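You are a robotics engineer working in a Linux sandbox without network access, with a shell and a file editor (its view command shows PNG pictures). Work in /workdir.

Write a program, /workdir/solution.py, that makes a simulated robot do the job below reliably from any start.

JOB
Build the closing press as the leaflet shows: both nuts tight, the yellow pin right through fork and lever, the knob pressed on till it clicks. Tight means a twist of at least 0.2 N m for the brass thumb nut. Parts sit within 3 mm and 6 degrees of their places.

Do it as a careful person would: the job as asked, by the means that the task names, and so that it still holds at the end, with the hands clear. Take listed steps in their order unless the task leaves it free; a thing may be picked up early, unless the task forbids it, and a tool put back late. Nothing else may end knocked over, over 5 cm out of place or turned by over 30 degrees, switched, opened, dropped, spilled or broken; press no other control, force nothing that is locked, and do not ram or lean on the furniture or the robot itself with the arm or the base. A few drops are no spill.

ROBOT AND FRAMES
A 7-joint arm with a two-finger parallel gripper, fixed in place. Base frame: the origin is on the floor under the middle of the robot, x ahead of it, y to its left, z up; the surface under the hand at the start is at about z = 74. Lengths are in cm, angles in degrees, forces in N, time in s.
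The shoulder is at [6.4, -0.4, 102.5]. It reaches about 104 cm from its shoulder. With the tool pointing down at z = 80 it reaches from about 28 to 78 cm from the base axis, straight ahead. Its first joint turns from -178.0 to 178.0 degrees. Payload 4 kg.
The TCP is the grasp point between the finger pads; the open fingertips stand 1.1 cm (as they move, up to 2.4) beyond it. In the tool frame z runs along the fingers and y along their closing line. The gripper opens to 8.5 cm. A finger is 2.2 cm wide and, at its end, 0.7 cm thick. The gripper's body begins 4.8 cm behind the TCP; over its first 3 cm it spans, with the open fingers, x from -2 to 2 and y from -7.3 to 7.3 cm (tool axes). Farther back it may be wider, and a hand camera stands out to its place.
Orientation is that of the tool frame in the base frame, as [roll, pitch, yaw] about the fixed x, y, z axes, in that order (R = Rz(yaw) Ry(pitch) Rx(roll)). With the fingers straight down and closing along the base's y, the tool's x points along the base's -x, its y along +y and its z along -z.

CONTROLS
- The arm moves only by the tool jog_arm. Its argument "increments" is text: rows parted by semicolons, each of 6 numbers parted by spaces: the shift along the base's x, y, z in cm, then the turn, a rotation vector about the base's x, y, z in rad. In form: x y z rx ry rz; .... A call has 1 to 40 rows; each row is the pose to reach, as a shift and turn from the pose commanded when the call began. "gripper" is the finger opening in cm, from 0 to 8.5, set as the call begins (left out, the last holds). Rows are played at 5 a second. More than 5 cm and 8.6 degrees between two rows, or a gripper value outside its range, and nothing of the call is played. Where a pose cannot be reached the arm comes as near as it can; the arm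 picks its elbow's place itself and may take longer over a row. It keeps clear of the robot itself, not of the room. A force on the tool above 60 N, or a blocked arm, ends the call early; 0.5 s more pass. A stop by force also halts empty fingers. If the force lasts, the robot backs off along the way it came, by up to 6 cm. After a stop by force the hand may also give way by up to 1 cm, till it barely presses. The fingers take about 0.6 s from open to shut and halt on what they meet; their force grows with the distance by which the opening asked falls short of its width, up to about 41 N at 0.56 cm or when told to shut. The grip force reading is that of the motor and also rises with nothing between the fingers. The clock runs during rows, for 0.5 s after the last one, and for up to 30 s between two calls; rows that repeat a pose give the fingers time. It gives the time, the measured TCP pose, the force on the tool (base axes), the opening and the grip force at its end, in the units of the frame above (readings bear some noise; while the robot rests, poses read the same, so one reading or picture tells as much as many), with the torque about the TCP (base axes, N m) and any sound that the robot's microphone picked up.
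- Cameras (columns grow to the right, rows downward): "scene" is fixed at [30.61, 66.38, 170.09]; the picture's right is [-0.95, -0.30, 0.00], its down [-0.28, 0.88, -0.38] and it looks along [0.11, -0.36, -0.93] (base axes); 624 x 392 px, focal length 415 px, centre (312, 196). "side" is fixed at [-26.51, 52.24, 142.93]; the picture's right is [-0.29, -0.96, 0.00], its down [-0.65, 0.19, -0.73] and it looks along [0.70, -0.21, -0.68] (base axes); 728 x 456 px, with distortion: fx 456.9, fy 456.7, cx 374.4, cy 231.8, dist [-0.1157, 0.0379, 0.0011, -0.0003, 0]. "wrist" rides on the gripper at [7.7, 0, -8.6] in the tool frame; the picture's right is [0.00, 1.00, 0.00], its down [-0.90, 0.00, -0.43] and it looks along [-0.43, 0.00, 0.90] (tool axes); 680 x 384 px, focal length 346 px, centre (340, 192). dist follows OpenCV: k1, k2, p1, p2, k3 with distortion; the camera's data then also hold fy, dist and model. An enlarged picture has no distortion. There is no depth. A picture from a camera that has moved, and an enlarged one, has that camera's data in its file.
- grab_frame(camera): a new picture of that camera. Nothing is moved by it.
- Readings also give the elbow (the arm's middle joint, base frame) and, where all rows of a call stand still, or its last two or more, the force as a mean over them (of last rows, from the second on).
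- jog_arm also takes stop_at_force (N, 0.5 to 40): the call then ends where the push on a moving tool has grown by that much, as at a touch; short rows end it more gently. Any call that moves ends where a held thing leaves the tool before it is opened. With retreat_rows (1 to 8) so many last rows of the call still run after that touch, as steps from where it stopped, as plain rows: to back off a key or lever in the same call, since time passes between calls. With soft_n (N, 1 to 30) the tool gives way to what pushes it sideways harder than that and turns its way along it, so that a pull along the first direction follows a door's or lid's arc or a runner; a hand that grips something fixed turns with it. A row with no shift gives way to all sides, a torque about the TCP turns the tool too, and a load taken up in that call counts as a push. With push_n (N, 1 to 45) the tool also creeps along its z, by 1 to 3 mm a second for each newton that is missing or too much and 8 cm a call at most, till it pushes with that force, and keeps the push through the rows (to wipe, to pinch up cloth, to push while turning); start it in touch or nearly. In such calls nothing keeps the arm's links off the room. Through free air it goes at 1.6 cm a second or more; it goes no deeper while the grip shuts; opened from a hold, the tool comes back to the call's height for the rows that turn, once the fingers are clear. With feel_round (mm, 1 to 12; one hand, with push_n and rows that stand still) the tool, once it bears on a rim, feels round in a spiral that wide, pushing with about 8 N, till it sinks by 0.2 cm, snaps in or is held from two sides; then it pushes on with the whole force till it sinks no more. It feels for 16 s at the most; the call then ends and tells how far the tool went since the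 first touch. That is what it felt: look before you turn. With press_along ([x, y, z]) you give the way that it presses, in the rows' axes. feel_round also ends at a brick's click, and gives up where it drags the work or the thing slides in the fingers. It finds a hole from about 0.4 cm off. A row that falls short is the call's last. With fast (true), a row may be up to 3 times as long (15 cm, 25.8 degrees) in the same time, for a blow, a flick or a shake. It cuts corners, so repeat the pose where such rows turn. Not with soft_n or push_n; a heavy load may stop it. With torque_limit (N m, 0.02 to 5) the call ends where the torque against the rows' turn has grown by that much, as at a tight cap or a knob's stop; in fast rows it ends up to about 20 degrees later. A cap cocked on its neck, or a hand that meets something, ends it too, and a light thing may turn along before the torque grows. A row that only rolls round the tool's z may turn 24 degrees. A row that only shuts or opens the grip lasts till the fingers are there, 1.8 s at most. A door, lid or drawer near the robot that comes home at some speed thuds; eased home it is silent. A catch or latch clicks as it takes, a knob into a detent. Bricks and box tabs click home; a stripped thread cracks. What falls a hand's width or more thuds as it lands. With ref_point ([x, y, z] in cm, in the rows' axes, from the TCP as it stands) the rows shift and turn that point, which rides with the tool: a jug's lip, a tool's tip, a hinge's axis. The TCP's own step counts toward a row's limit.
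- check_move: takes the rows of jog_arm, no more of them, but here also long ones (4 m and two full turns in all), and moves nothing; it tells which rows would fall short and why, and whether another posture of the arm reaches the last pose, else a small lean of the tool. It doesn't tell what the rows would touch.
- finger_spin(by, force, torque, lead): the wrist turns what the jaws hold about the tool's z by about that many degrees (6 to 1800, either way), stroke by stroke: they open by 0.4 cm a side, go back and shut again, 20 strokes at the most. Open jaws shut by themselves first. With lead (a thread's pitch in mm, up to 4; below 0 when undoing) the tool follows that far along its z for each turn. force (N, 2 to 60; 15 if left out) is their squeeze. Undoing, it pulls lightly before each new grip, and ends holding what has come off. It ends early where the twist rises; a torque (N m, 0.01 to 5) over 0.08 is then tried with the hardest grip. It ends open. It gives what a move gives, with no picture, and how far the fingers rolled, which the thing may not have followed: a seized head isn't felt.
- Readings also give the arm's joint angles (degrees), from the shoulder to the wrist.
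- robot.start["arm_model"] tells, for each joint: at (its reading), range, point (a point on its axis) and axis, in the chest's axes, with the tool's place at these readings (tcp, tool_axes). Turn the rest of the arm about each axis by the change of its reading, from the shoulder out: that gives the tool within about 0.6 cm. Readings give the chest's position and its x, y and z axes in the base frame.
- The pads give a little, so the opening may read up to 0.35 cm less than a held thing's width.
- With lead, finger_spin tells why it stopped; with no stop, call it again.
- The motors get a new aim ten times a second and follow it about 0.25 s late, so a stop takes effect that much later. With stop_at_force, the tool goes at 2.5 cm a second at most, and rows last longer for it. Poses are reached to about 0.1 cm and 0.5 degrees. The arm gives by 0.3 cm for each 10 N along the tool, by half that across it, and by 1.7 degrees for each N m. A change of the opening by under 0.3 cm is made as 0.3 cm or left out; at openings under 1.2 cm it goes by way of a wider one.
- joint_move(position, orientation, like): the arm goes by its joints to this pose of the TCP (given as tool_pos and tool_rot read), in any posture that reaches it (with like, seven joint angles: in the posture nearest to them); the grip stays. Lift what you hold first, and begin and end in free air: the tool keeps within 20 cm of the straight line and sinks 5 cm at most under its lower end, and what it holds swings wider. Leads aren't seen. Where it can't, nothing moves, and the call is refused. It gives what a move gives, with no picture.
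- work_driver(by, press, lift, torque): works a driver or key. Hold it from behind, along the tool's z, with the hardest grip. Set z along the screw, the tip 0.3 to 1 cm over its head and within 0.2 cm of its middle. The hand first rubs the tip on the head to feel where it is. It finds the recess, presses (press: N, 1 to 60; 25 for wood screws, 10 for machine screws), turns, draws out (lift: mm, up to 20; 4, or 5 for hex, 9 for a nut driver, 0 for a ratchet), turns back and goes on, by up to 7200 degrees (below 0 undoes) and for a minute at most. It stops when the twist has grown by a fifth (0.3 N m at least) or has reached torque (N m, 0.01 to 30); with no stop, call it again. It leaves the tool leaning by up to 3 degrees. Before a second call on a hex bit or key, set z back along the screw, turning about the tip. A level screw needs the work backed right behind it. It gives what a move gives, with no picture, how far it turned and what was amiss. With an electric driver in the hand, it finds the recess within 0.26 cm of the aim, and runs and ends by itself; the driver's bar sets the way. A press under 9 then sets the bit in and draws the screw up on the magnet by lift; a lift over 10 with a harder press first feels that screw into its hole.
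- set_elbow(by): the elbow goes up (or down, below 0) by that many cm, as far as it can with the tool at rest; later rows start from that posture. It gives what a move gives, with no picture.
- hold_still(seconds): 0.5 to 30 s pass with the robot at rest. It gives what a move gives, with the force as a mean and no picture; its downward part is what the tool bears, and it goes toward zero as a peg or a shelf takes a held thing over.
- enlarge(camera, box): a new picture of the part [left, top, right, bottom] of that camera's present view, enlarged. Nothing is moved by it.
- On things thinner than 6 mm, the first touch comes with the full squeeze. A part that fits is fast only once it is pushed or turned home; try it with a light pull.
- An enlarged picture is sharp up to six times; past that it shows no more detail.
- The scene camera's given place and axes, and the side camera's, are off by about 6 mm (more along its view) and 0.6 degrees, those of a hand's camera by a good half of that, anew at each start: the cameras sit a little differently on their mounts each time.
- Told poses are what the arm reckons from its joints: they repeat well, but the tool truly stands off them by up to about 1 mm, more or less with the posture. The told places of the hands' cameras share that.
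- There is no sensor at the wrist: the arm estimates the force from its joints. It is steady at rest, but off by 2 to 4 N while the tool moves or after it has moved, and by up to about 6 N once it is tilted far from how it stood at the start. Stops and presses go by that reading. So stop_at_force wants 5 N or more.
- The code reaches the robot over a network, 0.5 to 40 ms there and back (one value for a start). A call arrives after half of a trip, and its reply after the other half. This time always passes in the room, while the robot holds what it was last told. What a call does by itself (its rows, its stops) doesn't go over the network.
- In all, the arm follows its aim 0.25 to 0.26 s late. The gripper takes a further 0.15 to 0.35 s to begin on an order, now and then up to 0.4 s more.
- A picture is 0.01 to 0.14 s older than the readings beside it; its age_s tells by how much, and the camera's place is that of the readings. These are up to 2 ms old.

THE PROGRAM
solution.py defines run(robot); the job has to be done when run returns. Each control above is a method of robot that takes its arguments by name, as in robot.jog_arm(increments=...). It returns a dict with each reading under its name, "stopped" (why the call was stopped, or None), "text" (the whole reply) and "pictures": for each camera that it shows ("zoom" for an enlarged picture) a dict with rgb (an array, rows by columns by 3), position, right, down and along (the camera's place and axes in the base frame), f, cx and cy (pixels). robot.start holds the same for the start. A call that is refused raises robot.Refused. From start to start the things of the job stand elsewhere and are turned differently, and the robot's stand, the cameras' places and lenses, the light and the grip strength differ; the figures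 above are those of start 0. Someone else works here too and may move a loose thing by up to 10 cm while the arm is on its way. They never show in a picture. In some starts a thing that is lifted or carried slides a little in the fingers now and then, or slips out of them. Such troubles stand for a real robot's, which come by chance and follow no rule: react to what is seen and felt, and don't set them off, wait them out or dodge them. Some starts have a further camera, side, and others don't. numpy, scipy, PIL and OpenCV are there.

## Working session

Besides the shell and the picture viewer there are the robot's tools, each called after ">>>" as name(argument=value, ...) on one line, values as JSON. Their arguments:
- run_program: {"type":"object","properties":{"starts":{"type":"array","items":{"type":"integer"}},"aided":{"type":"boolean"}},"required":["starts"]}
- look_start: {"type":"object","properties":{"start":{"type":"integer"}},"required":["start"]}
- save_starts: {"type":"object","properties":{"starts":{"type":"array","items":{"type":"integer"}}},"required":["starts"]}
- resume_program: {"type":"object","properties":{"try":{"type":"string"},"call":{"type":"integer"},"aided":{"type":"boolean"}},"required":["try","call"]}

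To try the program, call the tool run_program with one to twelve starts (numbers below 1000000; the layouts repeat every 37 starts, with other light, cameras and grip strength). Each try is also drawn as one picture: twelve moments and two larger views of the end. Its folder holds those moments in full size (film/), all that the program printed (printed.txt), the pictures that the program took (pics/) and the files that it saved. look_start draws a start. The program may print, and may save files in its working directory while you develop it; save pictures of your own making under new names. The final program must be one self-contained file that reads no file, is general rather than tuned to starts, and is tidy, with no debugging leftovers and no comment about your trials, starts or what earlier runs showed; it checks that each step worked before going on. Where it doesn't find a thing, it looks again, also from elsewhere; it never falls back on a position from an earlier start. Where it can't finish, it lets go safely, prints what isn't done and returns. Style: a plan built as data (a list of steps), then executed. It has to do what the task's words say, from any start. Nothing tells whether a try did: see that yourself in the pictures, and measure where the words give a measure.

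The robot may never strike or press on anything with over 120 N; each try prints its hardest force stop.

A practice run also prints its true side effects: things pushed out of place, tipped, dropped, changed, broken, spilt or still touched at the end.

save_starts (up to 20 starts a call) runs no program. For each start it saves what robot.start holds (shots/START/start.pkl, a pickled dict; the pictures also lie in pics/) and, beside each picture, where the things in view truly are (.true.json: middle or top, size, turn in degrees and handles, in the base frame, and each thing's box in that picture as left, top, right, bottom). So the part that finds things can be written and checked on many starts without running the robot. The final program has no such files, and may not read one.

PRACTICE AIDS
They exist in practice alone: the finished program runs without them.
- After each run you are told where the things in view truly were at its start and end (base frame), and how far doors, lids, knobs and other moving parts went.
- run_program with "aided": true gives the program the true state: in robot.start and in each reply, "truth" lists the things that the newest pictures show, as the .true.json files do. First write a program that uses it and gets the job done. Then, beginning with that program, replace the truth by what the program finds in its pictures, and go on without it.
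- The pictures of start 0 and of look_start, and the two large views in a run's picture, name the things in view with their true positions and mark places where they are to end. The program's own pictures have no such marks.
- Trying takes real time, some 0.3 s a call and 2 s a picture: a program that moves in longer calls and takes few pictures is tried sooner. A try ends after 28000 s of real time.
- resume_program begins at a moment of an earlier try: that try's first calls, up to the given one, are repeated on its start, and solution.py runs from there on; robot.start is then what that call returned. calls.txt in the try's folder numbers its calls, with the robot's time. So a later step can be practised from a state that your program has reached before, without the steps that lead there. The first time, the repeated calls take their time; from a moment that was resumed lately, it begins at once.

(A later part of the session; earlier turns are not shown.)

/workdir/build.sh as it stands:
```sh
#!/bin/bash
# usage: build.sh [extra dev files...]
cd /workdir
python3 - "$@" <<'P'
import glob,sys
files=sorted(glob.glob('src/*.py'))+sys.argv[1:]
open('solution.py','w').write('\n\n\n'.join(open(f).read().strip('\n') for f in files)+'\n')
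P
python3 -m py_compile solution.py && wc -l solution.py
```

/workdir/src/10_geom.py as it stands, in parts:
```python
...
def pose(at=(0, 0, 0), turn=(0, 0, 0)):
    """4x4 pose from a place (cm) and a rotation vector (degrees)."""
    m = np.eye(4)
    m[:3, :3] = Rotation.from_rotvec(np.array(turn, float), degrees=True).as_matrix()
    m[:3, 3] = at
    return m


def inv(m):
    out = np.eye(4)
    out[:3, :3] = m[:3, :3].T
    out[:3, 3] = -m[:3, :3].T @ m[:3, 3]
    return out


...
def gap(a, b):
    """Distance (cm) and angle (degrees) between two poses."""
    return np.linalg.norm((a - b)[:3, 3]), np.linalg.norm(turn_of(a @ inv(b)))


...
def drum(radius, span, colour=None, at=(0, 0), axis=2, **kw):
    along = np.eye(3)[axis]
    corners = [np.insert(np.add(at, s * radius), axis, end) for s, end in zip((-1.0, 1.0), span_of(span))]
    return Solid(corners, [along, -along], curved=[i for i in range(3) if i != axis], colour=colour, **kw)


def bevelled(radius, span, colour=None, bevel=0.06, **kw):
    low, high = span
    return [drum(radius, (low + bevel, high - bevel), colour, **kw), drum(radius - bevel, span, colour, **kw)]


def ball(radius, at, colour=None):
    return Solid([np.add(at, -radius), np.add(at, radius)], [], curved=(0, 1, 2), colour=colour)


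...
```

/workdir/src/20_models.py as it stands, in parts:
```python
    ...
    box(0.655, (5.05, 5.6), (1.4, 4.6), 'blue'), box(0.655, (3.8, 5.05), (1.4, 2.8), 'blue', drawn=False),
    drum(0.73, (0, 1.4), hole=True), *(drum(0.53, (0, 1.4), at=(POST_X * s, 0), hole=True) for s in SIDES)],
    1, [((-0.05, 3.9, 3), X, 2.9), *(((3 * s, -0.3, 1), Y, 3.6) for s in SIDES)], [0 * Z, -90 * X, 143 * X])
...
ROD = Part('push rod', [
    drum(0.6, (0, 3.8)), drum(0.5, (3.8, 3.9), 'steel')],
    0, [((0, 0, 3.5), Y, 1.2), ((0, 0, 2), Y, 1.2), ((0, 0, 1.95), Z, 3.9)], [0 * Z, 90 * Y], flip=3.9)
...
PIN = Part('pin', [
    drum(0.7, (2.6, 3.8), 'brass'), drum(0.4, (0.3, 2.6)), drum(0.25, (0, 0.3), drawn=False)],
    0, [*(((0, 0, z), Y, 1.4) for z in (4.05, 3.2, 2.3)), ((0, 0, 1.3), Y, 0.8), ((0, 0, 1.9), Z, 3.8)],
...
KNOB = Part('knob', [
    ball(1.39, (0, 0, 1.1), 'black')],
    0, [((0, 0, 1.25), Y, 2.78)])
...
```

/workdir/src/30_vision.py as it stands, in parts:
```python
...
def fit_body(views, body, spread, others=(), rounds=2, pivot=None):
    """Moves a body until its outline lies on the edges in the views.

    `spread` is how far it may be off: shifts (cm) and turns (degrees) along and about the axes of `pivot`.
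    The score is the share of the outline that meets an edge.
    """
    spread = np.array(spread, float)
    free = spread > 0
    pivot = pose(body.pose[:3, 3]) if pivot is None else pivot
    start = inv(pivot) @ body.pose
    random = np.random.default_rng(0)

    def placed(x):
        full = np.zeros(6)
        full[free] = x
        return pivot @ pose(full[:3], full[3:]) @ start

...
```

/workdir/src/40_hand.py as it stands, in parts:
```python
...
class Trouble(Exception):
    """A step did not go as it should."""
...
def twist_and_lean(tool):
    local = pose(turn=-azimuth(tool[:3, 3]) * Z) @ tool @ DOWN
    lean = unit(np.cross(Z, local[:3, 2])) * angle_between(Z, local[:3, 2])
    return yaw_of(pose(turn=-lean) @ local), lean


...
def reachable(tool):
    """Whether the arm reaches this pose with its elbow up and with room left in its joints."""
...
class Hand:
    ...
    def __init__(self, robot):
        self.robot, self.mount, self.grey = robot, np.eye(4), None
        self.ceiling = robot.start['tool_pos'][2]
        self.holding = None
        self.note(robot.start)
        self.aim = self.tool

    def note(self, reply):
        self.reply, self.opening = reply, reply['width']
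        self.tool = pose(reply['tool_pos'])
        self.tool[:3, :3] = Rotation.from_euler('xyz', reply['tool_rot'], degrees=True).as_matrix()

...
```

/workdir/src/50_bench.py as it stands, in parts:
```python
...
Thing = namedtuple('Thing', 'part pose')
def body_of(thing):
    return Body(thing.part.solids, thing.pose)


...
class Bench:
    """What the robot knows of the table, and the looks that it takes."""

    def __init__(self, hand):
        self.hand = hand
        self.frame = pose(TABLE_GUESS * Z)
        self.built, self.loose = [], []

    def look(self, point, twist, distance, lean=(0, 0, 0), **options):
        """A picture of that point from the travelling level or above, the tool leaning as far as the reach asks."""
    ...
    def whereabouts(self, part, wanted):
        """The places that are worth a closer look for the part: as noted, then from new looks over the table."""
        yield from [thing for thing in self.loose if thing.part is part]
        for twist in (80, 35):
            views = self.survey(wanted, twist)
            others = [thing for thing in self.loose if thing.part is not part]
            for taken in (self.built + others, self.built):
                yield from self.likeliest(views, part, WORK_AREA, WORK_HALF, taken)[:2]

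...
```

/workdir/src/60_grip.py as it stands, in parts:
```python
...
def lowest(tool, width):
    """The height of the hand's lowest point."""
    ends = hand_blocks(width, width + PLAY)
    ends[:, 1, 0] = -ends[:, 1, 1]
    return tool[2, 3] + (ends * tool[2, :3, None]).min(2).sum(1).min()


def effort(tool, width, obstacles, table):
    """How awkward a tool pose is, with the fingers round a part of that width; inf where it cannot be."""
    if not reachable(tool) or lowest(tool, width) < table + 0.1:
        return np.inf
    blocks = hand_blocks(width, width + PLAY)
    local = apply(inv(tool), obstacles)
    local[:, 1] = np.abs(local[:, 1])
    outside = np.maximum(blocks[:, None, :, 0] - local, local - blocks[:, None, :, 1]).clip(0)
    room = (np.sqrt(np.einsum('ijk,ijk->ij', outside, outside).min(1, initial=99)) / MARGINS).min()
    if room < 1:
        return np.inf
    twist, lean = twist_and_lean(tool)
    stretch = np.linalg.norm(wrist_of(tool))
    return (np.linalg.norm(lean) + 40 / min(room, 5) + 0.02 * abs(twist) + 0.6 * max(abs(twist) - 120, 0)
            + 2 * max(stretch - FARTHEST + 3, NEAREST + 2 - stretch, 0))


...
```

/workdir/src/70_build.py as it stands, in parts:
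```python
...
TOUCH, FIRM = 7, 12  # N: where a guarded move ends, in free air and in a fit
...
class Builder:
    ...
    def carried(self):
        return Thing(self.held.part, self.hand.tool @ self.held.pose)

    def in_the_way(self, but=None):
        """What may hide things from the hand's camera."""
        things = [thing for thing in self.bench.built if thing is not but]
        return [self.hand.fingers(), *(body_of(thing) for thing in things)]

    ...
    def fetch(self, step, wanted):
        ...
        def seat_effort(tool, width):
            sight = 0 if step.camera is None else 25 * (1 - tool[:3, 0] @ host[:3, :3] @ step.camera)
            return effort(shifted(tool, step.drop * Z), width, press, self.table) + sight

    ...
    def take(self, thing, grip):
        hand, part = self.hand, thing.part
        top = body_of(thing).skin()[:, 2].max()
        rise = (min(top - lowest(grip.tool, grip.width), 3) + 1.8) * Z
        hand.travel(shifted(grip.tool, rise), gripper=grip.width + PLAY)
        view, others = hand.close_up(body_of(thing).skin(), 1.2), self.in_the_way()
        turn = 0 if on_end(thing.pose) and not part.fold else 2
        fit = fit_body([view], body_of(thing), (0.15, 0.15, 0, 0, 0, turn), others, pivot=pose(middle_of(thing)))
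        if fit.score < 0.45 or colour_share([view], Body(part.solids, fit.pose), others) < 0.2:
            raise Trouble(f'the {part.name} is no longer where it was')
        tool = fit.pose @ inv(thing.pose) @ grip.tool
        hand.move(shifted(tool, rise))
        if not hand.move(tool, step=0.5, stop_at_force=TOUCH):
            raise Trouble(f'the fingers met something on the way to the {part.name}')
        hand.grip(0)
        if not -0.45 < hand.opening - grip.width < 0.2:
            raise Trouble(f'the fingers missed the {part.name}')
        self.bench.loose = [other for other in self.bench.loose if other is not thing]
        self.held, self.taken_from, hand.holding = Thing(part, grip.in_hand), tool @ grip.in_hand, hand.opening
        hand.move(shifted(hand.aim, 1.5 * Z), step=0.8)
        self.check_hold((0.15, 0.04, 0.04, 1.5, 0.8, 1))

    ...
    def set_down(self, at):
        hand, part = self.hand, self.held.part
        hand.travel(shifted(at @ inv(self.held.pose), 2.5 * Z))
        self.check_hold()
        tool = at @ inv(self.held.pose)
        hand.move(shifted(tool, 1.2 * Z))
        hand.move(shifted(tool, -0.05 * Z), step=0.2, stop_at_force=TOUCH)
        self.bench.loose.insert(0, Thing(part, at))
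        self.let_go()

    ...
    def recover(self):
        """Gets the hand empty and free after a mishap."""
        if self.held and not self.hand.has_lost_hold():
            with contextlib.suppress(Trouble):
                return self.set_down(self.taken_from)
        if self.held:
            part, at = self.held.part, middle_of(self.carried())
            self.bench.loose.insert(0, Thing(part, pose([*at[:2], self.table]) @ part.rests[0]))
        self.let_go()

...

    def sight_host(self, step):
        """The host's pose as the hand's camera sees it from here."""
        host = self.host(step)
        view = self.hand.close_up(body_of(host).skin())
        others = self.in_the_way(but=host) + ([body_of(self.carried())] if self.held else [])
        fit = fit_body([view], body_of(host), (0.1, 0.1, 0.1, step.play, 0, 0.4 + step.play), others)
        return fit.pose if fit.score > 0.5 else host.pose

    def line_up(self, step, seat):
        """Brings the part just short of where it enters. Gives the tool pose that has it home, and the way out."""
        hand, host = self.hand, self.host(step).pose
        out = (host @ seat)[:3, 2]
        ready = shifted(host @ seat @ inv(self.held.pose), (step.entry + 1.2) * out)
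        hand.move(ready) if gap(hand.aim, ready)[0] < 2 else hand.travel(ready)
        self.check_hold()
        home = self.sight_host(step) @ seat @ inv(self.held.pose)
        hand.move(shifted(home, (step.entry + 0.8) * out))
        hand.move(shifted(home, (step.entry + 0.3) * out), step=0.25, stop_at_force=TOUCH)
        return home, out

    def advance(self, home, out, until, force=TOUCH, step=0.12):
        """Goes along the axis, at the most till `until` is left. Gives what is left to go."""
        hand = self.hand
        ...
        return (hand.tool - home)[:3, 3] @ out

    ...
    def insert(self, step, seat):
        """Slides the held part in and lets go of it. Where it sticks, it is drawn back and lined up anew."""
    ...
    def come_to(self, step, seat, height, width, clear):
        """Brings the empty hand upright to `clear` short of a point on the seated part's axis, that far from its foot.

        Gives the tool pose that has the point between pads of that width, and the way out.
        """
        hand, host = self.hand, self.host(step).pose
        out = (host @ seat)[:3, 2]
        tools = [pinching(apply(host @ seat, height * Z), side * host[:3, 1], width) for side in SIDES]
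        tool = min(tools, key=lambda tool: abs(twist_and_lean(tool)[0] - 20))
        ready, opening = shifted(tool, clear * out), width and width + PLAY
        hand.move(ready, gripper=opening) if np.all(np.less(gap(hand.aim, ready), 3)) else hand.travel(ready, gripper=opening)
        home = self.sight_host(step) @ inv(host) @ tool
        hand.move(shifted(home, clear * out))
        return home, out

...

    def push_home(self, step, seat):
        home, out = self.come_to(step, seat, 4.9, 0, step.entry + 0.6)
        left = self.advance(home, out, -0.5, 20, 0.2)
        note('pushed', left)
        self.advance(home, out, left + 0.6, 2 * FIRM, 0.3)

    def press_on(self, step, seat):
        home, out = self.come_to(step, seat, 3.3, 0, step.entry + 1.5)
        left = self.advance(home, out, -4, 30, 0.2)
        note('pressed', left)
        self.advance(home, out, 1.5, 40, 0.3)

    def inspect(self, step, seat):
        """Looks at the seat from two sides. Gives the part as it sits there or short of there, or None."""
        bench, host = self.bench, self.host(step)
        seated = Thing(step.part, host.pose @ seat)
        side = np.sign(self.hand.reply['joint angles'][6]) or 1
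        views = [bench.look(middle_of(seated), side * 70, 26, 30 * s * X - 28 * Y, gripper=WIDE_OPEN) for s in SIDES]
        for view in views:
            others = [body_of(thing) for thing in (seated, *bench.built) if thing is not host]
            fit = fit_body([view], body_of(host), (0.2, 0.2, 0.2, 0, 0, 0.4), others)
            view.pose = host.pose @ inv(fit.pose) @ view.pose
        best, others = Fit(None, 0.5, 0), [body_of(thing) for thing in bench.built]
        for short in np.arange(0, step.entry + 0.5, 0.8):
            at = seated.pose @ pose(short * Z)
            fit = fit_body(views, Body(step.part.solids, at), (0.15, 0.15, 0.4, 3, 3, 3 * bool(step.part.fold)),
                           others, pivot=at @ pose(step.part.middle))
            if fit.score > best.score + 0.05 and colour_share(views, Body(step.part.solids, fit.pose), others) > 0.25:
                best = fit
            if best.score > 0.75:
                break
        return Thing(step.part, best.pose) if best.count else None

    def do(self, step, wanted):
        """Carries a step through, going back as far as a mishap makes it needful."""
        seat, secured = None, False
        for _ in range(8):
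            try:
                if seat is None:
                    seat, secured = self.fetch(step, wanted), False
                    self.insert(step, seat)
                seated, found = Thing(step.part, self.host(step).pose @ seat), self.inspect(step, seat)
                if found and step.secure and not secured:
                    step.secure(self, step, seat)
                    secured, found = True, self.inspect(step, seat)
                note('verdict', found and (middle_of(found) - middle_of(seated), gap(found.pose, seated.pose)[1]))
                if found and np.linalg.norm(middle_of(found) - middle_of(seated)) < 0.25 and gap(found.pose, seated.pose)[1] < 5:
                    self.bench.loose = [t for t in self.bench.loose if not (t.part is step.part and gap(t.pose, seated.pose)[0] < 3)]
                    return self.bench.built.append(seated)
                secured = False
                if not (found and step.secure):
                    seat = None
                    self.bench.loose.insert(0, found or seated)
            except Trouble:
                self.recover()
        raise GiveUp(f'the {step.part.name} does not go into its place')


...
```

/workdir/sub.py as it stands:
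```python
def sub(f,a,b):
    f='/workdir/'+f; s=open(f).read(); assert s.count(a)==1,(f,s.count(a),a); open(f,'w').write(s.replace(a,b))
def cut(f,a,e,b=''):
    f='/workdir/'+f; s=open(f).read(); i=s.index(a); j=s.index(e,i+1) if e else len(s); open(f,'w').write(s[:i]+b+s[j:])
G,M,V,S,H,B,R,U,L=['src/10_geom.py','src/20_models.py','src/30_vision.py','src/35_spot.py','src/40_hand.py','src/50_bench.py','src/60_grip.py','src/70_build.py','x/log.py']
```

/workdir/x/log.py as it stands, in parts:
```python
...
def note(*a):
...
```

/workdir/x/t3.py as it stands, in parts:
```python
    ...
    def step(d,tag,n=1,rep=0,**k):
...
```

View /workdir/v/a.png

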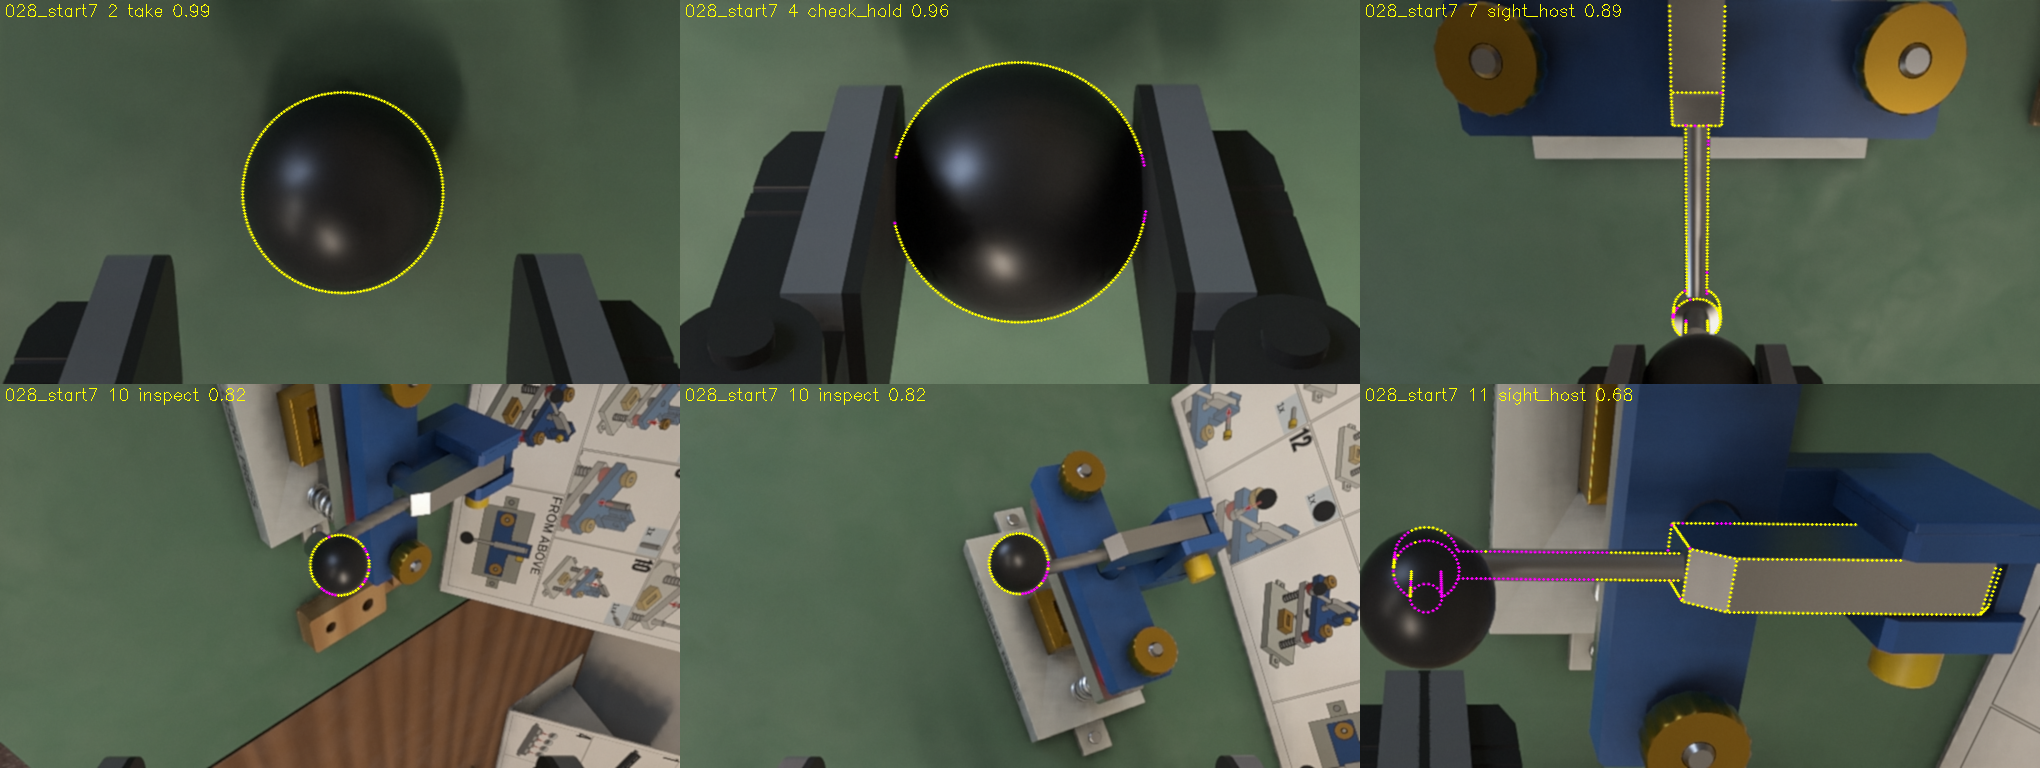

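```bash
cd /workdir && python3 - <<'P'
from sub import *
sub(M,"    drum(0.7, (2.6, 3.8), 'brass'), drum(0.4, (0.3, 2.6)), drum(0.25, (0, 0.3), drawn=False)],","    *bevelled(0.7, (2.6, 3.8), 'brass'), drum(0.395, (0.4, 2.6), rims=False), drum(0.2, (-0.02, 0))],")
sub(M,"    drum(0.6, (0, 3.8)), drum(0.5, (3.8, 3.9), 'steel')],","    drum(0.597, (0.11, 3.79)), drum(0.51, (0, 3.9), 'steel')],")
sub(M,"ball(1.39, (0, 0, 1.1), 'black')","ball(1.4, (0, 0, 1.1), 'black')")
sub(M,"    drum(0.73, (0, 1.4), hole=True), *(drum(0.53,","    drum(0.5, (0.9, 1.4), at=(4, 3.8), axis=0, hole=True),\n    drum(0.73, (0, 1.4), hole=True), *(drum(0.53,")
sub(V,"    free = spread > 0\n","    spread[3:] *= any(len(solid.curved) < 3 for solid in body.solids)\n    free = spread > 0\n")
sub(R,"    if not reachable(tool) or lowest(tool, width) < table + 0.1:\n","    twist, lean = twist_and_lean(tool)\n    if abs(twist) > 160 or not reachable(tool) or lowest(tool, width) < table + 0.1:\n")
sub(R,"""    twist, lean = twist_and_lean(tool)
    stretch""","    stretch")
sub(H,"        self.holding = None\n","        self.holding, self.sounds = None, ''\n")
sub(H,"        self.reply, self.opening = reply, reply['width']\n","        self.reply, self.opening = reply, reply['width']\n        self.sounds += str(reply.get('heard') or '')\n")
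sub(B,"        self.built, self.loose = [], []\n","        self.built, self.loose, self.hint = [], [], None\n")
sub(B,'''    """What the robot knows of the table, and the looks that it takes."""''','''    """What the robot knows of the table, and the looks that it takes. `hint` is a part that has just left the hand."""''')
sub(B,"        yield from [thing for thing in self.loose if thing.part is part]\n","        hint, self.hint = self.hint, None\n        yield from [thing for thing in (hint, *self.loose) if thing and thing.part is part]\n")
sub(U,"        self.bench.loose.insert(0, Thing(part, at))\n","        self.bench.hint = Thing(part, at)\n")
sub(U,"            self.bench.loose.insert(0, Thing(part, pose([*at[:2], self.table]) @ part.rests[0]))","            self.bench.hint = Thing(part, pose([*at[:2], self.table]) @ part.rests[0])")
sub(U,"                    self.bench.loose = [t for t in self.bench.loose if not (t.part is step.part and gap(t.pose, seated.pose)[0] < 3)]\n","                    self.bench.hint = None\n")
sub(U,"""                    seat = None
                    self.bench.loose.insert(0, found or seated)""","""                    seat, self.bench.hint = None, found or self.bench.hint or seated""")
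sub(U,"        self.held, self.taken_from, hand.holding =","        hand.sounds = ''\n        self.held, self.taken_from, hand.holding =")
cut(U,"    def push_home(","    def inspect(",'''    def push_home(self, step, seat):
        home, out = self.come_to(step, seat, 4.9, 0, step.entry + 0.6)
        left = self.advance(home, out, -1, 15, 0.2)
        note('pushed', left)
        self.advance(home, out, left + 0.6, 2 * FIRM, 0.3)

    def press_on(self, step, seat):
        home, out = self.come_to(step, seat, 3.3, 0, step.entry + 1.5)
        for force in (22, 30, 38):
            self.advance(home, out, -3, force, 0.15)
            self.advance(home, out, 1.2, 40, 0.3)
            if 'snap' in self.hand.sounds or 'click' in self.hand.sounds:
                return
        raise Trouble('the knob has not clicked')

''')
sub(U,"    def sight_host(self, step):","    def sight_host(self, step, thing):")
sub(U,'''"""The host's pose as the hand's camera sees it from here."""''','''"""The host's pose as the hand's camera sees it from here, past the thing that is being fitted."""''')
sub(U,"        others = self.in_the_way(but=host) + ([body_of(self.carried())] if self.held else [])\n","        others = [*self.in_the_way(but=host), body_of(thing)]\n")
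sub(U,"home = self.sight_host(step) @ seat @ inv(self.held.pose)","home = self.sight_host(step, self.carried()) @ seat @ inv(self.held.pose)")
sub(U,"home = self.sight_host(step) @ inv(host) @ tool","home = self.sight_host(step, Thing(step.part, host @ seat)) @ inv(host) @ tool")
sub(U,"25 * (1 - tool[:3, 0]","15 * (1 - tool[:3, 0]")
P
./build.sh x/log.py; free -m
```

```text
1567 solution.py
               total        used        free      shared  buff/cache   available
Mem:            3984         344        3655          13         206        3640
Swap:              0           0           0
```

>>> run_program(starts=[1,2,4,5,6,9,17,18], aided=true)

```text
start 1: the program ran to its end; ended at 391 s after 233 calls; force stops 0; side effects: none; picture: runs/029_start1/film.png
truly, at the start (base frame, cm): brass die middle [30.7, 35.8, 75.1], turned 55.0 degrees; ram bar middle [24.1, 53.6, 74.7], turned -45.0 degrees; black punch middle [53.3, 35.7, 75.9], turned 57.0 degrees; blue bridge middle [45.4, 24.0, 76.5], turned 77.0 degrees; push rod middle [36.9, 32.4, 75.9], turned 79.0 degrees; steel lever middle [21.1, 46.1, 75.4], turned -134.0 degrees; yellow pivot pin middle [62.4, 46.4, 74.6], turned -36.0 degrees; return spring middle [53.1, 54.0, 76.2], turned -159.0 degrees; red spacer middle [25.4, 32.8, 75.0], turned 117.0 degrees; return spring middle [16.9, 44.1, 76.2], turned -25.0 degrees; red spacer middle [32.2, 66.8, 75.0], turned -147.0 degrees; black ball knob middle [33.4, 28.6, 75.3], turned -160.0 degrees; brass thumb nut middle [24.2, 62.1, 74.7], turned 136.0 degrees; brass thumb nut middle [32.6, 43.7, 74.7], turned -172.0 degrees; pin rack middle [61.2, 36.4, 75.1], turned -45.0 degrees
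truly, at the end (base frame, cm): 
Trouble the die does not go into its place
real 286 cpu 81 pics 106

start 2: the program ran to its end; ended at 1849 s after 577 calls; force stops 0; side effects: none; picture: runs/029_start2/film.png
truly, at the start (base frame, cm): brass die middle [59.0, -4.0, 75.1], turned 138.0 degrees; ram bar middle [40.0, 21.0, 74.7], turned -90.0 degrees; black punch middle [46.8, -6.0, 75.9], turned 114.0 degrees; blue bridge middle [33.3, -13.9, 76.5], turned 102.0 degrees; push rod middle [62.8, -13.1, 75.9], turned 115.0 degrees; steel lever middle [29.5, 26.1, 75.4], turned -14.0 degrees; yellow pivot pin middle [43.5, -15.1, 74.6], turned 120.0 degrees; return spring middle [57.8, 18.5, 76.2], turned -24.0 degrees; red spacer middle [64.1, 10.6, 75.0], turned 114.0 degrees; return spring middle [40.1, 0.2, 76.2], turned -37.0 degrees; red spacer middle [39.5, 8.9, 75.0], turned 97.0 degrees; black ball knob middle [33.6, 10.2, 75.3], turned 125.0 degrees; brass thumb nut middle [45.0, 27.8, 74.7], turned 6.0 degrees; brass thumb nut middle [45.0, 14.5, 74.7], turned -26.0 degrees; pin rack middle [54.0, -12.5, 75.1], turned -90.0 degrees
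truly, at the end (base frame, cm): brass die middle [51.0, 5.5, 75.9], turned -90.0 degrees; ram bar middle [51.0, 5.5, 80.8], turned -90.0 degrees; black punch middle [51.0, 5.5, 80.6], turned -155.0 degrees; blue bridge middle [52.7, 5.5, 86.1], turned -90.0 degrees; push rod middle [62.8, -13.1, 75.9], turned 115.0 degrees; steel lever middle [29.5, 26.1, 75.4], turned -14.0 degrees; yellow pivot pin middle [43.5, -15.1, 74.6], turned 120.0 degrees; return spring middle [51.0, 11.0, 77.8], turned -19.0 degrees; red spacer middle [51.0, 0.0, 82.5], turned 84.0 degrees; return spring middle [51.0, 0.0, 77.8], turned -67.0 degrees; red spacer middle [51.0, 11.0, 82.5], turned 72.0 degrees; black ball knob middle [33.6, 10.2, 75.3], turned 125.0 degrees; brass thumb nut middle [51.0, 0.0, 85.7], turned -77.0 degrees; brass thumb nut middle [51.0, 11.0, 85.7], turned -51.0 degrees; pin rack middle [54.0, -12.5, 75.1], turned -90.0 degrees; leaflet middle [79.5, 7.0, 87.3], turned -96.0 degrees
Trouble the thumb nut does not go into its place
real 908 cpu 41 pics 145

start 4: the program ran to its end; ended at 2019 s after 773 calls; force stops 0; side effects: none; picture: runs/029_start4/film.png
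truly, at the start (base frame, cm): brass die middle [28.0, 33.2, 75.1], turned -52.0 degrees; ram bar middle [9.2, 55.8, 74.7], turned -51.0 degrees; black punch middle [42.1, 39.0, 75.9], turned -119.0 degrees; blue bridge middle [35.2, 20.5, 76.5], turned 180.0 degrees; push rod middle [43.8, 42.5, 75.9], turned 91.0 degrees; steel lever middle [17.3, 32.8, 75.4], turned 10.0 degrees; yellow pivot pin middle [54.8, 42.7, 74.6], turned 6.0 degrees; return spring middle [23.0, 58.3, 76.2], turned 23.0 degrees; red spacer middle [22.0, 64.8, 75.0], turned 108.0 degrees; return spring middle [16.7, 57.5, 76.2], turned 83.0 degrees; red spacer middle [42.2, 52.7, 75.0], turned -122.0 degrees; black ball knob middle [22.2, 40.2, 75.3], turned 159.0 degrees; brass thumb nut middle [15.1, 46.7, 74.7], turned -87.0 degrees; brass thumb nut middle [33.3, 56.2, 74.7], turned 113.0 degrees; pin rack middle [47.0, 36.4, 75.1], turned -45.0 degrees
truly, at the end (base frame, cm): brass die middle [32.2, 47.1, 75.9], turned -45.0 degrees; ram bar middle [32.2, 47.0, 80.8], turned -45.0 degrees; black punch middle [32.2, 47.0, 80.6], turned 168.0 degrees; blue bridge middle [33.4, 48.2, 86.1], turned -45.0 degrees; push rod middle [43.8, 42.5, 75.9], turned 91.0 degrees; steel lever middle [17.3, 32.8, 75.4], turned 10.0 degrees; yellow pivot pin middle [54.8, 42.7, 74.6], turned 6.0 degrees; return spring middle [28.3, 50.9, 77.8], turned 1.0 degrees; red spacer middle [28.3, 50.9, 82.5], turned 109.0 degrees; return spring middle [36.1, 43.1, 77.8], turned 76.0 degrees; red spacer middle [36.1, 43.1, 82.5], turned -138.0 degrees; black ball knob middle [22.2, 40.2, 75.3], turned 159.0 degrees; brass thumb nut middle [15.1, 46.7, 74.7], turned -87.0 degrees; brass thumb nut middle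 [28.3, 50.9, 85.7], turned 80.0 degrees; pin rack middle [47.0, 36.4, 75.1], turned -45.0 degrees; leaflet middle [50.8, 67.6, 87.3], turned -46.0 degrees
Trouble the thumb nut does not go into its place
real 1054 cpu 29 pics 127

start 5: the program ran to its end; ended at 995 s after 585 calls; force stops 0; side effects: none; picture: runs/029_start5/film.png
truly, at the start (base frame, cm): brass die middle [75.3, -20.0, 75.1], turned -61.0 degrees; ram bar middle [62.6, -14.8, 74.7], turned -143.0 degrees; black punch middle [51.7, -24.4, 75.9], turned -145.0 degrees; blue bridge middle [35.3, -33.3, 76.5], turned 97.0 degrees; push rod middle [65.6, -41.8, 75.9], turned -14.0 degrees; steel lever middle [50.7, -16.0, 75.4], turned 107.0 degrees; yellow pivot pin middle [46.8, -59.9, 74.6], turned -174.0 degrees; return spring middle [65.8, -3.0, 76.2], turned -103.0 degrees; red spacer middle [51.5, -45.0, 75.0], turned -176.0 degrees; return spring middle [67.3, -33.1, 76.2], turned -146.0 degrees; red spacer middle [70.7, -38.3, 75.0], turned -102.0 degrees; black ball knob middle [54.4, -28.7, 75.3], turned -24.0 degrees; brass thumb nut middle [69.0, -27.0, 74.7], turned 156.0 degrees; brass thumb nut middle [59.4, -42.8, 74.7], turned -102.0 degrees
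truly, at the end (base frame, cm): brass die middle [57.6, -35.7, 75.9], turned -135.0 degrees; ram bar middle [57.7, -35.7, 80.8], turned -135.0 degrees; black punch middle [57.7, -35.7, 80.6], turned -161.0 degrees; blue bridge middle [58.9, -37.0, 86.1], turned -135.0 degrees; push rod middle [65.6, -41.8, 75.9], turned -14.0 degrees; steel lever middle [50.7, -16.0, 75.4], turned 107.0 degrees; yellow pivot pin middle [46.8, -59.9, 74.6], turned -174.0 degrees; return spring middle [61.6, -31.8, 77.8], turned -146.0 degrees; red spacer middle [61.6, -31.8, 82.5], turned 65.0 degrees; return spring middle [53.7, -39.5, 77.8], turned 146.0 degrees; red spacer middle [53.8, -39.6, 82.5], turned -147.0 degrees; black ball knob middle [54.4, -28.7, 75.3], turned -24.0 degrees; brass thumb nut middle [69.0, -27.0, 74.7], turned 156.0 degrees; brass thumb nut middle [59.4, -42.8, 74.7], turned -102.0 degrees; grey outlet spout middle [80.8, -10.4, 78.3], turned -135.0 degrees; red catch cup middle [73.2, -2.5, 76.4], turned -135.0 degrees
Trouble the thumb nut does not go into its place
real 539 cpu 116 pics 234

start 6: the program ran to its end; ended at 897 s after 542 calls; force stops 0; side effects: none; picture: runs/029_start6/film.png
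truly, at the start (base frame, cm): brass die middle [49.9, 36.4, 75.1], turned 65.0 degrees; ram bar middle [21.2, 49.1, 74.7], turned -73.0 degrees; black punch middle [68.0, 33.0, 75.9], turned 17.0 degrees; blue bridge middle [47.1, 26.7, 76.5], turned 136.0 degrees; push rod middle [38.7, 39.2, 75.9], turned -120.0 degrees; steel lever middle [33.5, 41.6, 75.4], turned 138.0 degrees; yellow pivot pin middle [62.9, 41.0, 74.6], turned 77.0 degrees; return spring middle [50.8, 54.5, 76.2], turned -141.0 degrees; red spacer middle [36.7, 65.1, 75.0], turned -59.0 degrees; return spring middle [51.4, 49.7, 76.2], turned -29.0 degrees; red spacer middle [28.8, 64.8, 75.0], turned 108.0 degrees; black ball knob middle [37.0, 24.6, 75.3], turned -41.0 degrees; brass thumb nut middle [25.4, 58.7, 74.7], turned 35.0 degrees; brass thumb nut middle [36.4, 51.9, 74.7], turned -34.0 degrees; pin rack middle [65.7, 34.7, 75.1], turned -38.0 degrees
truly, at the end (base frame, cm): brass die middle [46.3, 47.1, 75.9], turned 135.0 degrees; ram bar middle [46.3, 47.0, 80.8], turned -45.0 degrees; black punch middle [68.0, 33.0, 75.9], turned 17.0 degrees; blue bridge middle [47.1, 26.7, 76.5], turned 136.0 degrees; push rod middle [38.7, 39.2, 75.9], turned -120.0 degrees; steel lever middle [33.5, 41.6, 75.4], turned 138.0 degrees; yellow pivot pin middle [62.9, 41.0, 74.6], turned 77.0 degrees; return spring middle [42.4, 50.9, 77.8], turned -143.0 degrees; red spacer middle [36.7, 65.1, 75.0], turned -59.0 degrees; return spring middle [50.2, 43.2, 77.8], turned -21.0 degrees; red spacer middle [28.8, 64.8, 75.0], turned 108.0 degrees; black ball knob middle [37.0, 24.6, 75.3], turned -41.0 degrees; brass thumb nut middle [25.4, 58.7, 74.7], turned 35.0 degrees; brass thumb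 nut middle [36.4, 51.9, 74.7], turned -34.0 degrees; grey outlet spout middle [21.0, 70.2, 78.3], turned -45.0 degrees; red catch cup middle [13.1, 62.6, 76.4], turned -45.0 degrees
Trouble the punch does not go into its place
real 480 cpu 106 pics 236

start 9: the program ran to its end; ended at 423 s after 246 calls; force stops 0; side effects: none; picture: runs/029_start9/film.png
truly, at the start (base frame, cm): brass die middle [32.6, 19.8, 75.1], turned 94.0 degrees; ram bar middle [29.6, 56.5, 74.7], turned -39.0 degrees; black punch middle [33.7, 34.8, 75.9], turned -78.0 degrees; blue bridge middle [41.7, 24.1, 76.5], turned 131.0 degrees; push rod middle [46.3, 54.1, 75.9], turned 161.0 degrees; steel lever middle [21.5, 39.7, 75.4], turned 67.0 degrees; yellow pivot pin middle [67.7, 35.4, 74.6], turned 59.0 degrees; return spring middle [21.3, 57.6, 76.2], turned -81.0 degrees; red spacer middle [54.1, 41.3, 75.0], turned -102.0 degrees; return spring middle [43.4, 34.9, 76.2], turned 177.0 degrees; red spacer middle [48.0, 50.2, 75.0], turned -35.0 degrees; black ball knob middle [30.8, 30.9, 75.3], turned -25.0 degrees; brass thumb nut middle [33.2, 44.1, 74.7], turned 64.0 degrees; brass thumb nut middle [29.7, 47.6, 74.7], turned 109.0 degrees; pin rack middle [57.6, 32.9, 75.1], turned -45.0 degrees
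truly, at the end (base frame, cm): brass die middle [42.7, 43.5, 75.9], turned -45.0 degrees; ram bar middle [29.6, 56.5, 74.7], turned -39.0 degrees; black punch middle [33.7, 34.8, 75.9], turned -78.0 degrees; blue bridge middle [41.7, 24.1, 76.5], turned 131.0 degrees; push rod middle [46.3, 54.1, 75.9], turned 161.0 degrees; steel lever middle [21.5, 39.7, 75.4], turned 67.0 degrees; yellow pivot pin middle [67.7, 35.4, 74.6], turned 59.0 degrees; return spring middle [38.9, 47.4, 77.8], turned -101.0 degrees; red spacer middle [54.1, 41.3, 75.0], turned -102.0 degrees; return spring middle [43.4, 34.9, 76.2], turned 177.0 degrees; red spacer middle [48.0, 50.2, 75.0], turned -35.0 degrees; black ball knob middle [30.8, 30.9, 75.3], turned -25.0 degrees; brass thumb nut middle [33.2, 44.1, 74.7], turned 64.0 degrees; brass thumb nut middle [29.7, 47.6, 74.7], turned 109.0 degrees; leaflet middle [55.5, 67.2, 87.3], turned -52.0 degrees; pin rack middle [57.6, 32.9, 75.1], turned -45.0 degrees
Trouble the spring is not to be seen
real 296 cpu 56 pics 107

start 17: the program ran to its end; ended at 736 s after 424 calls; force stops 0; side effects: none; picture: runs/029_start17/film.png
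truly, at the start (base frame, cm): brass die middle [49.0, 44.6, 75.1], turned 70.0 degrees; ram bar middle [31.4, 37.9, 74.7], turned 135.0 degrees; black punch middle [52.1, 23.9, 75.9], turned -154.0 degrees; blue bridge middle [34.3, 20.8, 76.5], turned 47.0 degrees; push rod middle [46.1, 18.0, 75.9], turned 112.0 degrees; steel lever middle [14.3, 38.0, 75.4], turned 55.0 degrees; yellow pivot pin middle [40.2, 35.5, 75.5], turned -27.0 degrees; return spring middle [29.6, 63.8, 76.2], turned -128.0 degrees; red spacer middle [35.2, 58.2, 75.0], turned -43.0 degrees; return spring middle [43.5, 46.4, 76.2], turned -24.0 degrees; red spacer middle [22.3, 60.9, 75.0], turned -53.0 degrees; black ball knob middle [24.4, 36.3, 75.3], turned 149.0 degrees; brass thumb nut middle [22.1, 50.1, 74.7], turned -94.0 degrees; brass thumb nut middle [30.7, 54.3, 74.7], turned -44.0 degrees; grey outlet spout middle [10.4, 66.7, 78.3], turned -45.0 degrees; red catch cup middle [2.5, 59.0, 76.4], turned -45.0 degrees
truly, at the end (base frame, cm): brass die middle [35.7, 43.5, 75.9], turned 135.0 degrees; ram bar middle [31.4, 37.9, 74.7], turned 135.0 degrees; black punch middle [52.1, 23.9, 75.9], turned -154.0 degrees; blue bridge middle [34.3, 20.8, 76.5], turned 47.0 degrees; push rod middle [46.1, 18.0, 75.9], turned 112.0 degrees; steel lever middle [14.3, 38.0, 75.4], turned 55.0 degrees; yellow pivot pin middle [40.2, 35.5, 75.5], turned -27.0 degrees; return spring middle [31.8, 47.4, 77.8], turned -143.0 degrees; red spacer middle [35.2, 58.2, 75.0], turned -43.0 degrees; return spring middle [39.6, 39.6, 77.8], turned -24.0 degrees; red spacer middle [22.3, 60.9, 75.0], turned -53.0 degrees; black ball knob middle [24.4, 36.3, 75.3], turned 149.0 degrees; brass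 thumb nut middle [22.1, 50.1, 74.7], turned -94.0 degrees; brass thumb nut middle [30.7, 54.3, 74.7], turned -44.0 degrees; grey outlet spout middle [10.4, 66.7, 78.3], turned -45.0 degrees; red catch cup middle [2.5, 59.0, 76.4], turned -45.0 degrees
Trouble the ram bar does not go into its place
real 409 cpu 93 pics 176

start 18: the program ran to its end; ended at 566 s after 293 calls; force stops 0; side effects: none; picture: runs/029_start18/film.png
truly, at the start (base frame, cm): brass die middle [32.2, 61.1, 75.1], turned 112.0 degrees; ram bar middle [6.9, 55.2, 74.7], turned -40.0 degrees; black punch middle [40.2, 42.4, 75.9], turned 131.0 degrees; blue bridge middle [27.6, 23.0, 76.5], turned 99.0 degrees; push rod middle [35.8, 36.1, 75.9], turned 144.0 degrees; steel lever middle [5.4, 48.8, 75.4], turned -143.0 degrees; yellow pivot pin middle [51.9, 41.9, 74.9], turned 9.0 degrees; return spring middle [5.9, 40.5, 76.2], turned 130.0 degrees; red spacer middle [29.7, 81.0, 75.0], turned 17.0 degrees; return spring middle [25.2, 44.9, 76.2], turned -24.0 degrees; red spacer middle [0.0, 47.3, 75.0], turned -69.0 degrees; black ball knob middle [13.2, 35.6, 75.3], turned 168.0 degrees; brass thumb nut middle [12.0, 63.4, 74.7], turned -46.0 degrees; brass thumb nut middle [19.4, 48.7, 74.7], turned -15.0 degrees; pin rack middle [47.2, 37.2, 75.1], turned -29.0 degrees
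truly, at the end (base frame, cm): brass die middle [28.6, 50.6, 75.9], turned 135.0 degrees; ram bar middle [28.6, 50.6, 80.8], turned -45.0 degrees; black punch middle [40.2, 42.4, 75.9], turned 131.0 degrees; blue bridge middle [27.6, 23.0, 76.5], turned 99.0 degrees; push rod middle [35.8, 36.1, 75.9], turned 144.0 degrees; steel lever middle [5.4, 48.8, 75.4], turned -143.0 degrees; yellow pivot pin middle [51.9, 41.9, 74.9], turned 9.0 degrees; return spring middle [24.7, 54.5, 77.8], turned 111.0 degrees; red spacer middle [29.7, 81.0, 75.0], turned 17.0 degrees; return spring middle [32.5, 46.6, 77.8], turned -21.0 degrees; red spacer middle [0.0, 47.3, 75.0], turned -69.0 degrees; black ball knob middle [13.2, 35.6, 75.3], turned 168.0 degrees; brass thumb nut middle [12.0, 63.4, 74.7], turned -46.0 degrees; brass thumb nut middle [19.4, 48.7, 74.7], turned -15.0 degrees; pin rack middle [47.2, 37.2, 75.1], turned -29.0 degrees; leaflet middle [52.4, 66.1, 87.3], turned -47.0 degrees
Trouble the punch does not go into its place
real 295 cpu 45 pics 106
```

```bash
cd /workdir && cat > tr.sh <<'E'
#!/bin/bash
# tr.sh PREFIX: troubles per run
for d in runs/$1*; do echo "== $(basename $d)"; grep "^STEP\|TROUBLE\|GAVE\|heard\|no grip" $d/log.txt | sed 's/^STEP \([0-9]*\).*call \([0-9]*\)/S\1@\2/; s/.*heard.: .\([a-z ]*\).*/[\1]/; s/^TROUBLE//' | cut -c1-90 | uniq -c | awk '{c=$1; $1=""; printf "%s%s;", $0, (c>1? " x" c : "")}' | sed 's/\( S[0-9]*@[0-9]*;\)*\( S[0-9]*@[0-9]*;\)/\2/g' | cut -c1-${2:-600}; echo; done
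E
chmod +x tr.sh; ./tr.sh 029; grep -h "^twist" runs/029_start[24]/log.txt | head -40 | tr '\n' ';'
```

```text
== 029_start1
 S0@41; the die is no longer where it was; no grip x5; the fingers have no room at the die; no grip x5; the fingers have no room at the die; no grip x5; the fingers have no room at the die; no grip x5; the fingers have no room at the die; no grip x5; the fingers have no room at the die; [thud]; the part slipped out of the fingers; GAVE UP the die does not go into its place;

== 029_start17
 S3@159; no grip x3; the fingers have no room at the ram bar; no grip x3; the fingers have no room at the ram bar; no grip x3; the fingers have no room at the ram bar; no grip x3; the fingers have no room at the ram bar; no grip x3; the fingers have no room at the ram bar; no grip x3; the fingers have no room at the ram bar; no grip x3; the fingers have no room at the ram bar; no grip x3; the fingers have no room at the ram bar; GAVE UP the ram bar does not go into its place;

== 029_start18
 S4@212; the punch is no longer where it was x8; GAVE UP the punch does not go into its place;

== 029_start2
 S9@352; the nut does not come tight; the nut would not turn (the grip shut on nothing) x7; GAVE UP the thumb nut does not go into its place;

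== 029_start4
 S6@207; the spacer is no longer where it was; S8@272; the nut does not come tight x2; the nut would not turn (the grip shut on nothing); the nut does not come tight x5; GAVE UP the thumb nut does not go into its place;

== 029_start5
 S2@95; the spring is no longer where it was; S8@327; no grip x4; the fingers have no room at the thumb nut; no grip x4; the fingers have no room at the thumb nut; no grip x4; the fingers have no room at the thumb nut; no grip x4; the fingers have no room at the thumb nut; no grip x4; the fingers have no room at the thumb nut; no grip x4; the fingers have no room at the thumb nut; no grip x4; the fingers have no room at the thumb nut; no grip x4; the fingers have no room at the thumb nut; GAVE UP the thumb nut does not go into its place;

== 029_start6
 S0@42; no grip; S4@282; no grip x4; the fingers have no room at the punch; no grip x4; the fingers have no room at the punch; no grip x4; the fingers have no room at the punch; no grip x4; the fingers have no room at the punch; no grip x4; the fingers have no room at the punch; no grip x4; the fingers have no room at the punch; no grip x4; the fingers have no room at the punch; no grip x4; the fingers have no room at the punch; GAVE UP the punch does not go into its place;

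== 029_start9
 S0@42; no grip; S2@142; GAVE UP the spring is not to be seen;

twist 0.18 -0.16;twist 0.2 -0.04;twist 0.07 -0.09;twist 0.06 0.01;twist -0.04 -0.12;twist -0.01 -0.14;twist -0.03 -0.14;twist 0.08 -0.15;twist 0.01 -0.11;twist -0.05 -0.08;twist -0.16 -0.12;twist 0.03 0.02;twist -0.01 -0.13;twist -0.01 -0.15;twist -0.03 -0.15;twist 0.42 0.11;twist -0.09 0.07;twist -0.28 -0.15;twist -0.1 0.18;twist -0.04 0.0;twist -0.02 -0.08;twist -0.16 0.06;twist -0.05 0.13;twist -0.22 -0.04;twist -0.12 0.04;twist -0.06 0.08;twist 0.01 0.08;twist 0.02 0.01;twist -0.14 0.06;twist -0.04 0.07;twist 0.05 0.03;twist -0.14 0.12;twist 0.07 0.03;twist -0.06 -0.01;twist 0.06 0.05;twist -0.04 0.02;twist -0.17 0.07;twist 0.05 -0.02;twist -0.14 0.09;twist -0.02 0.14;
```

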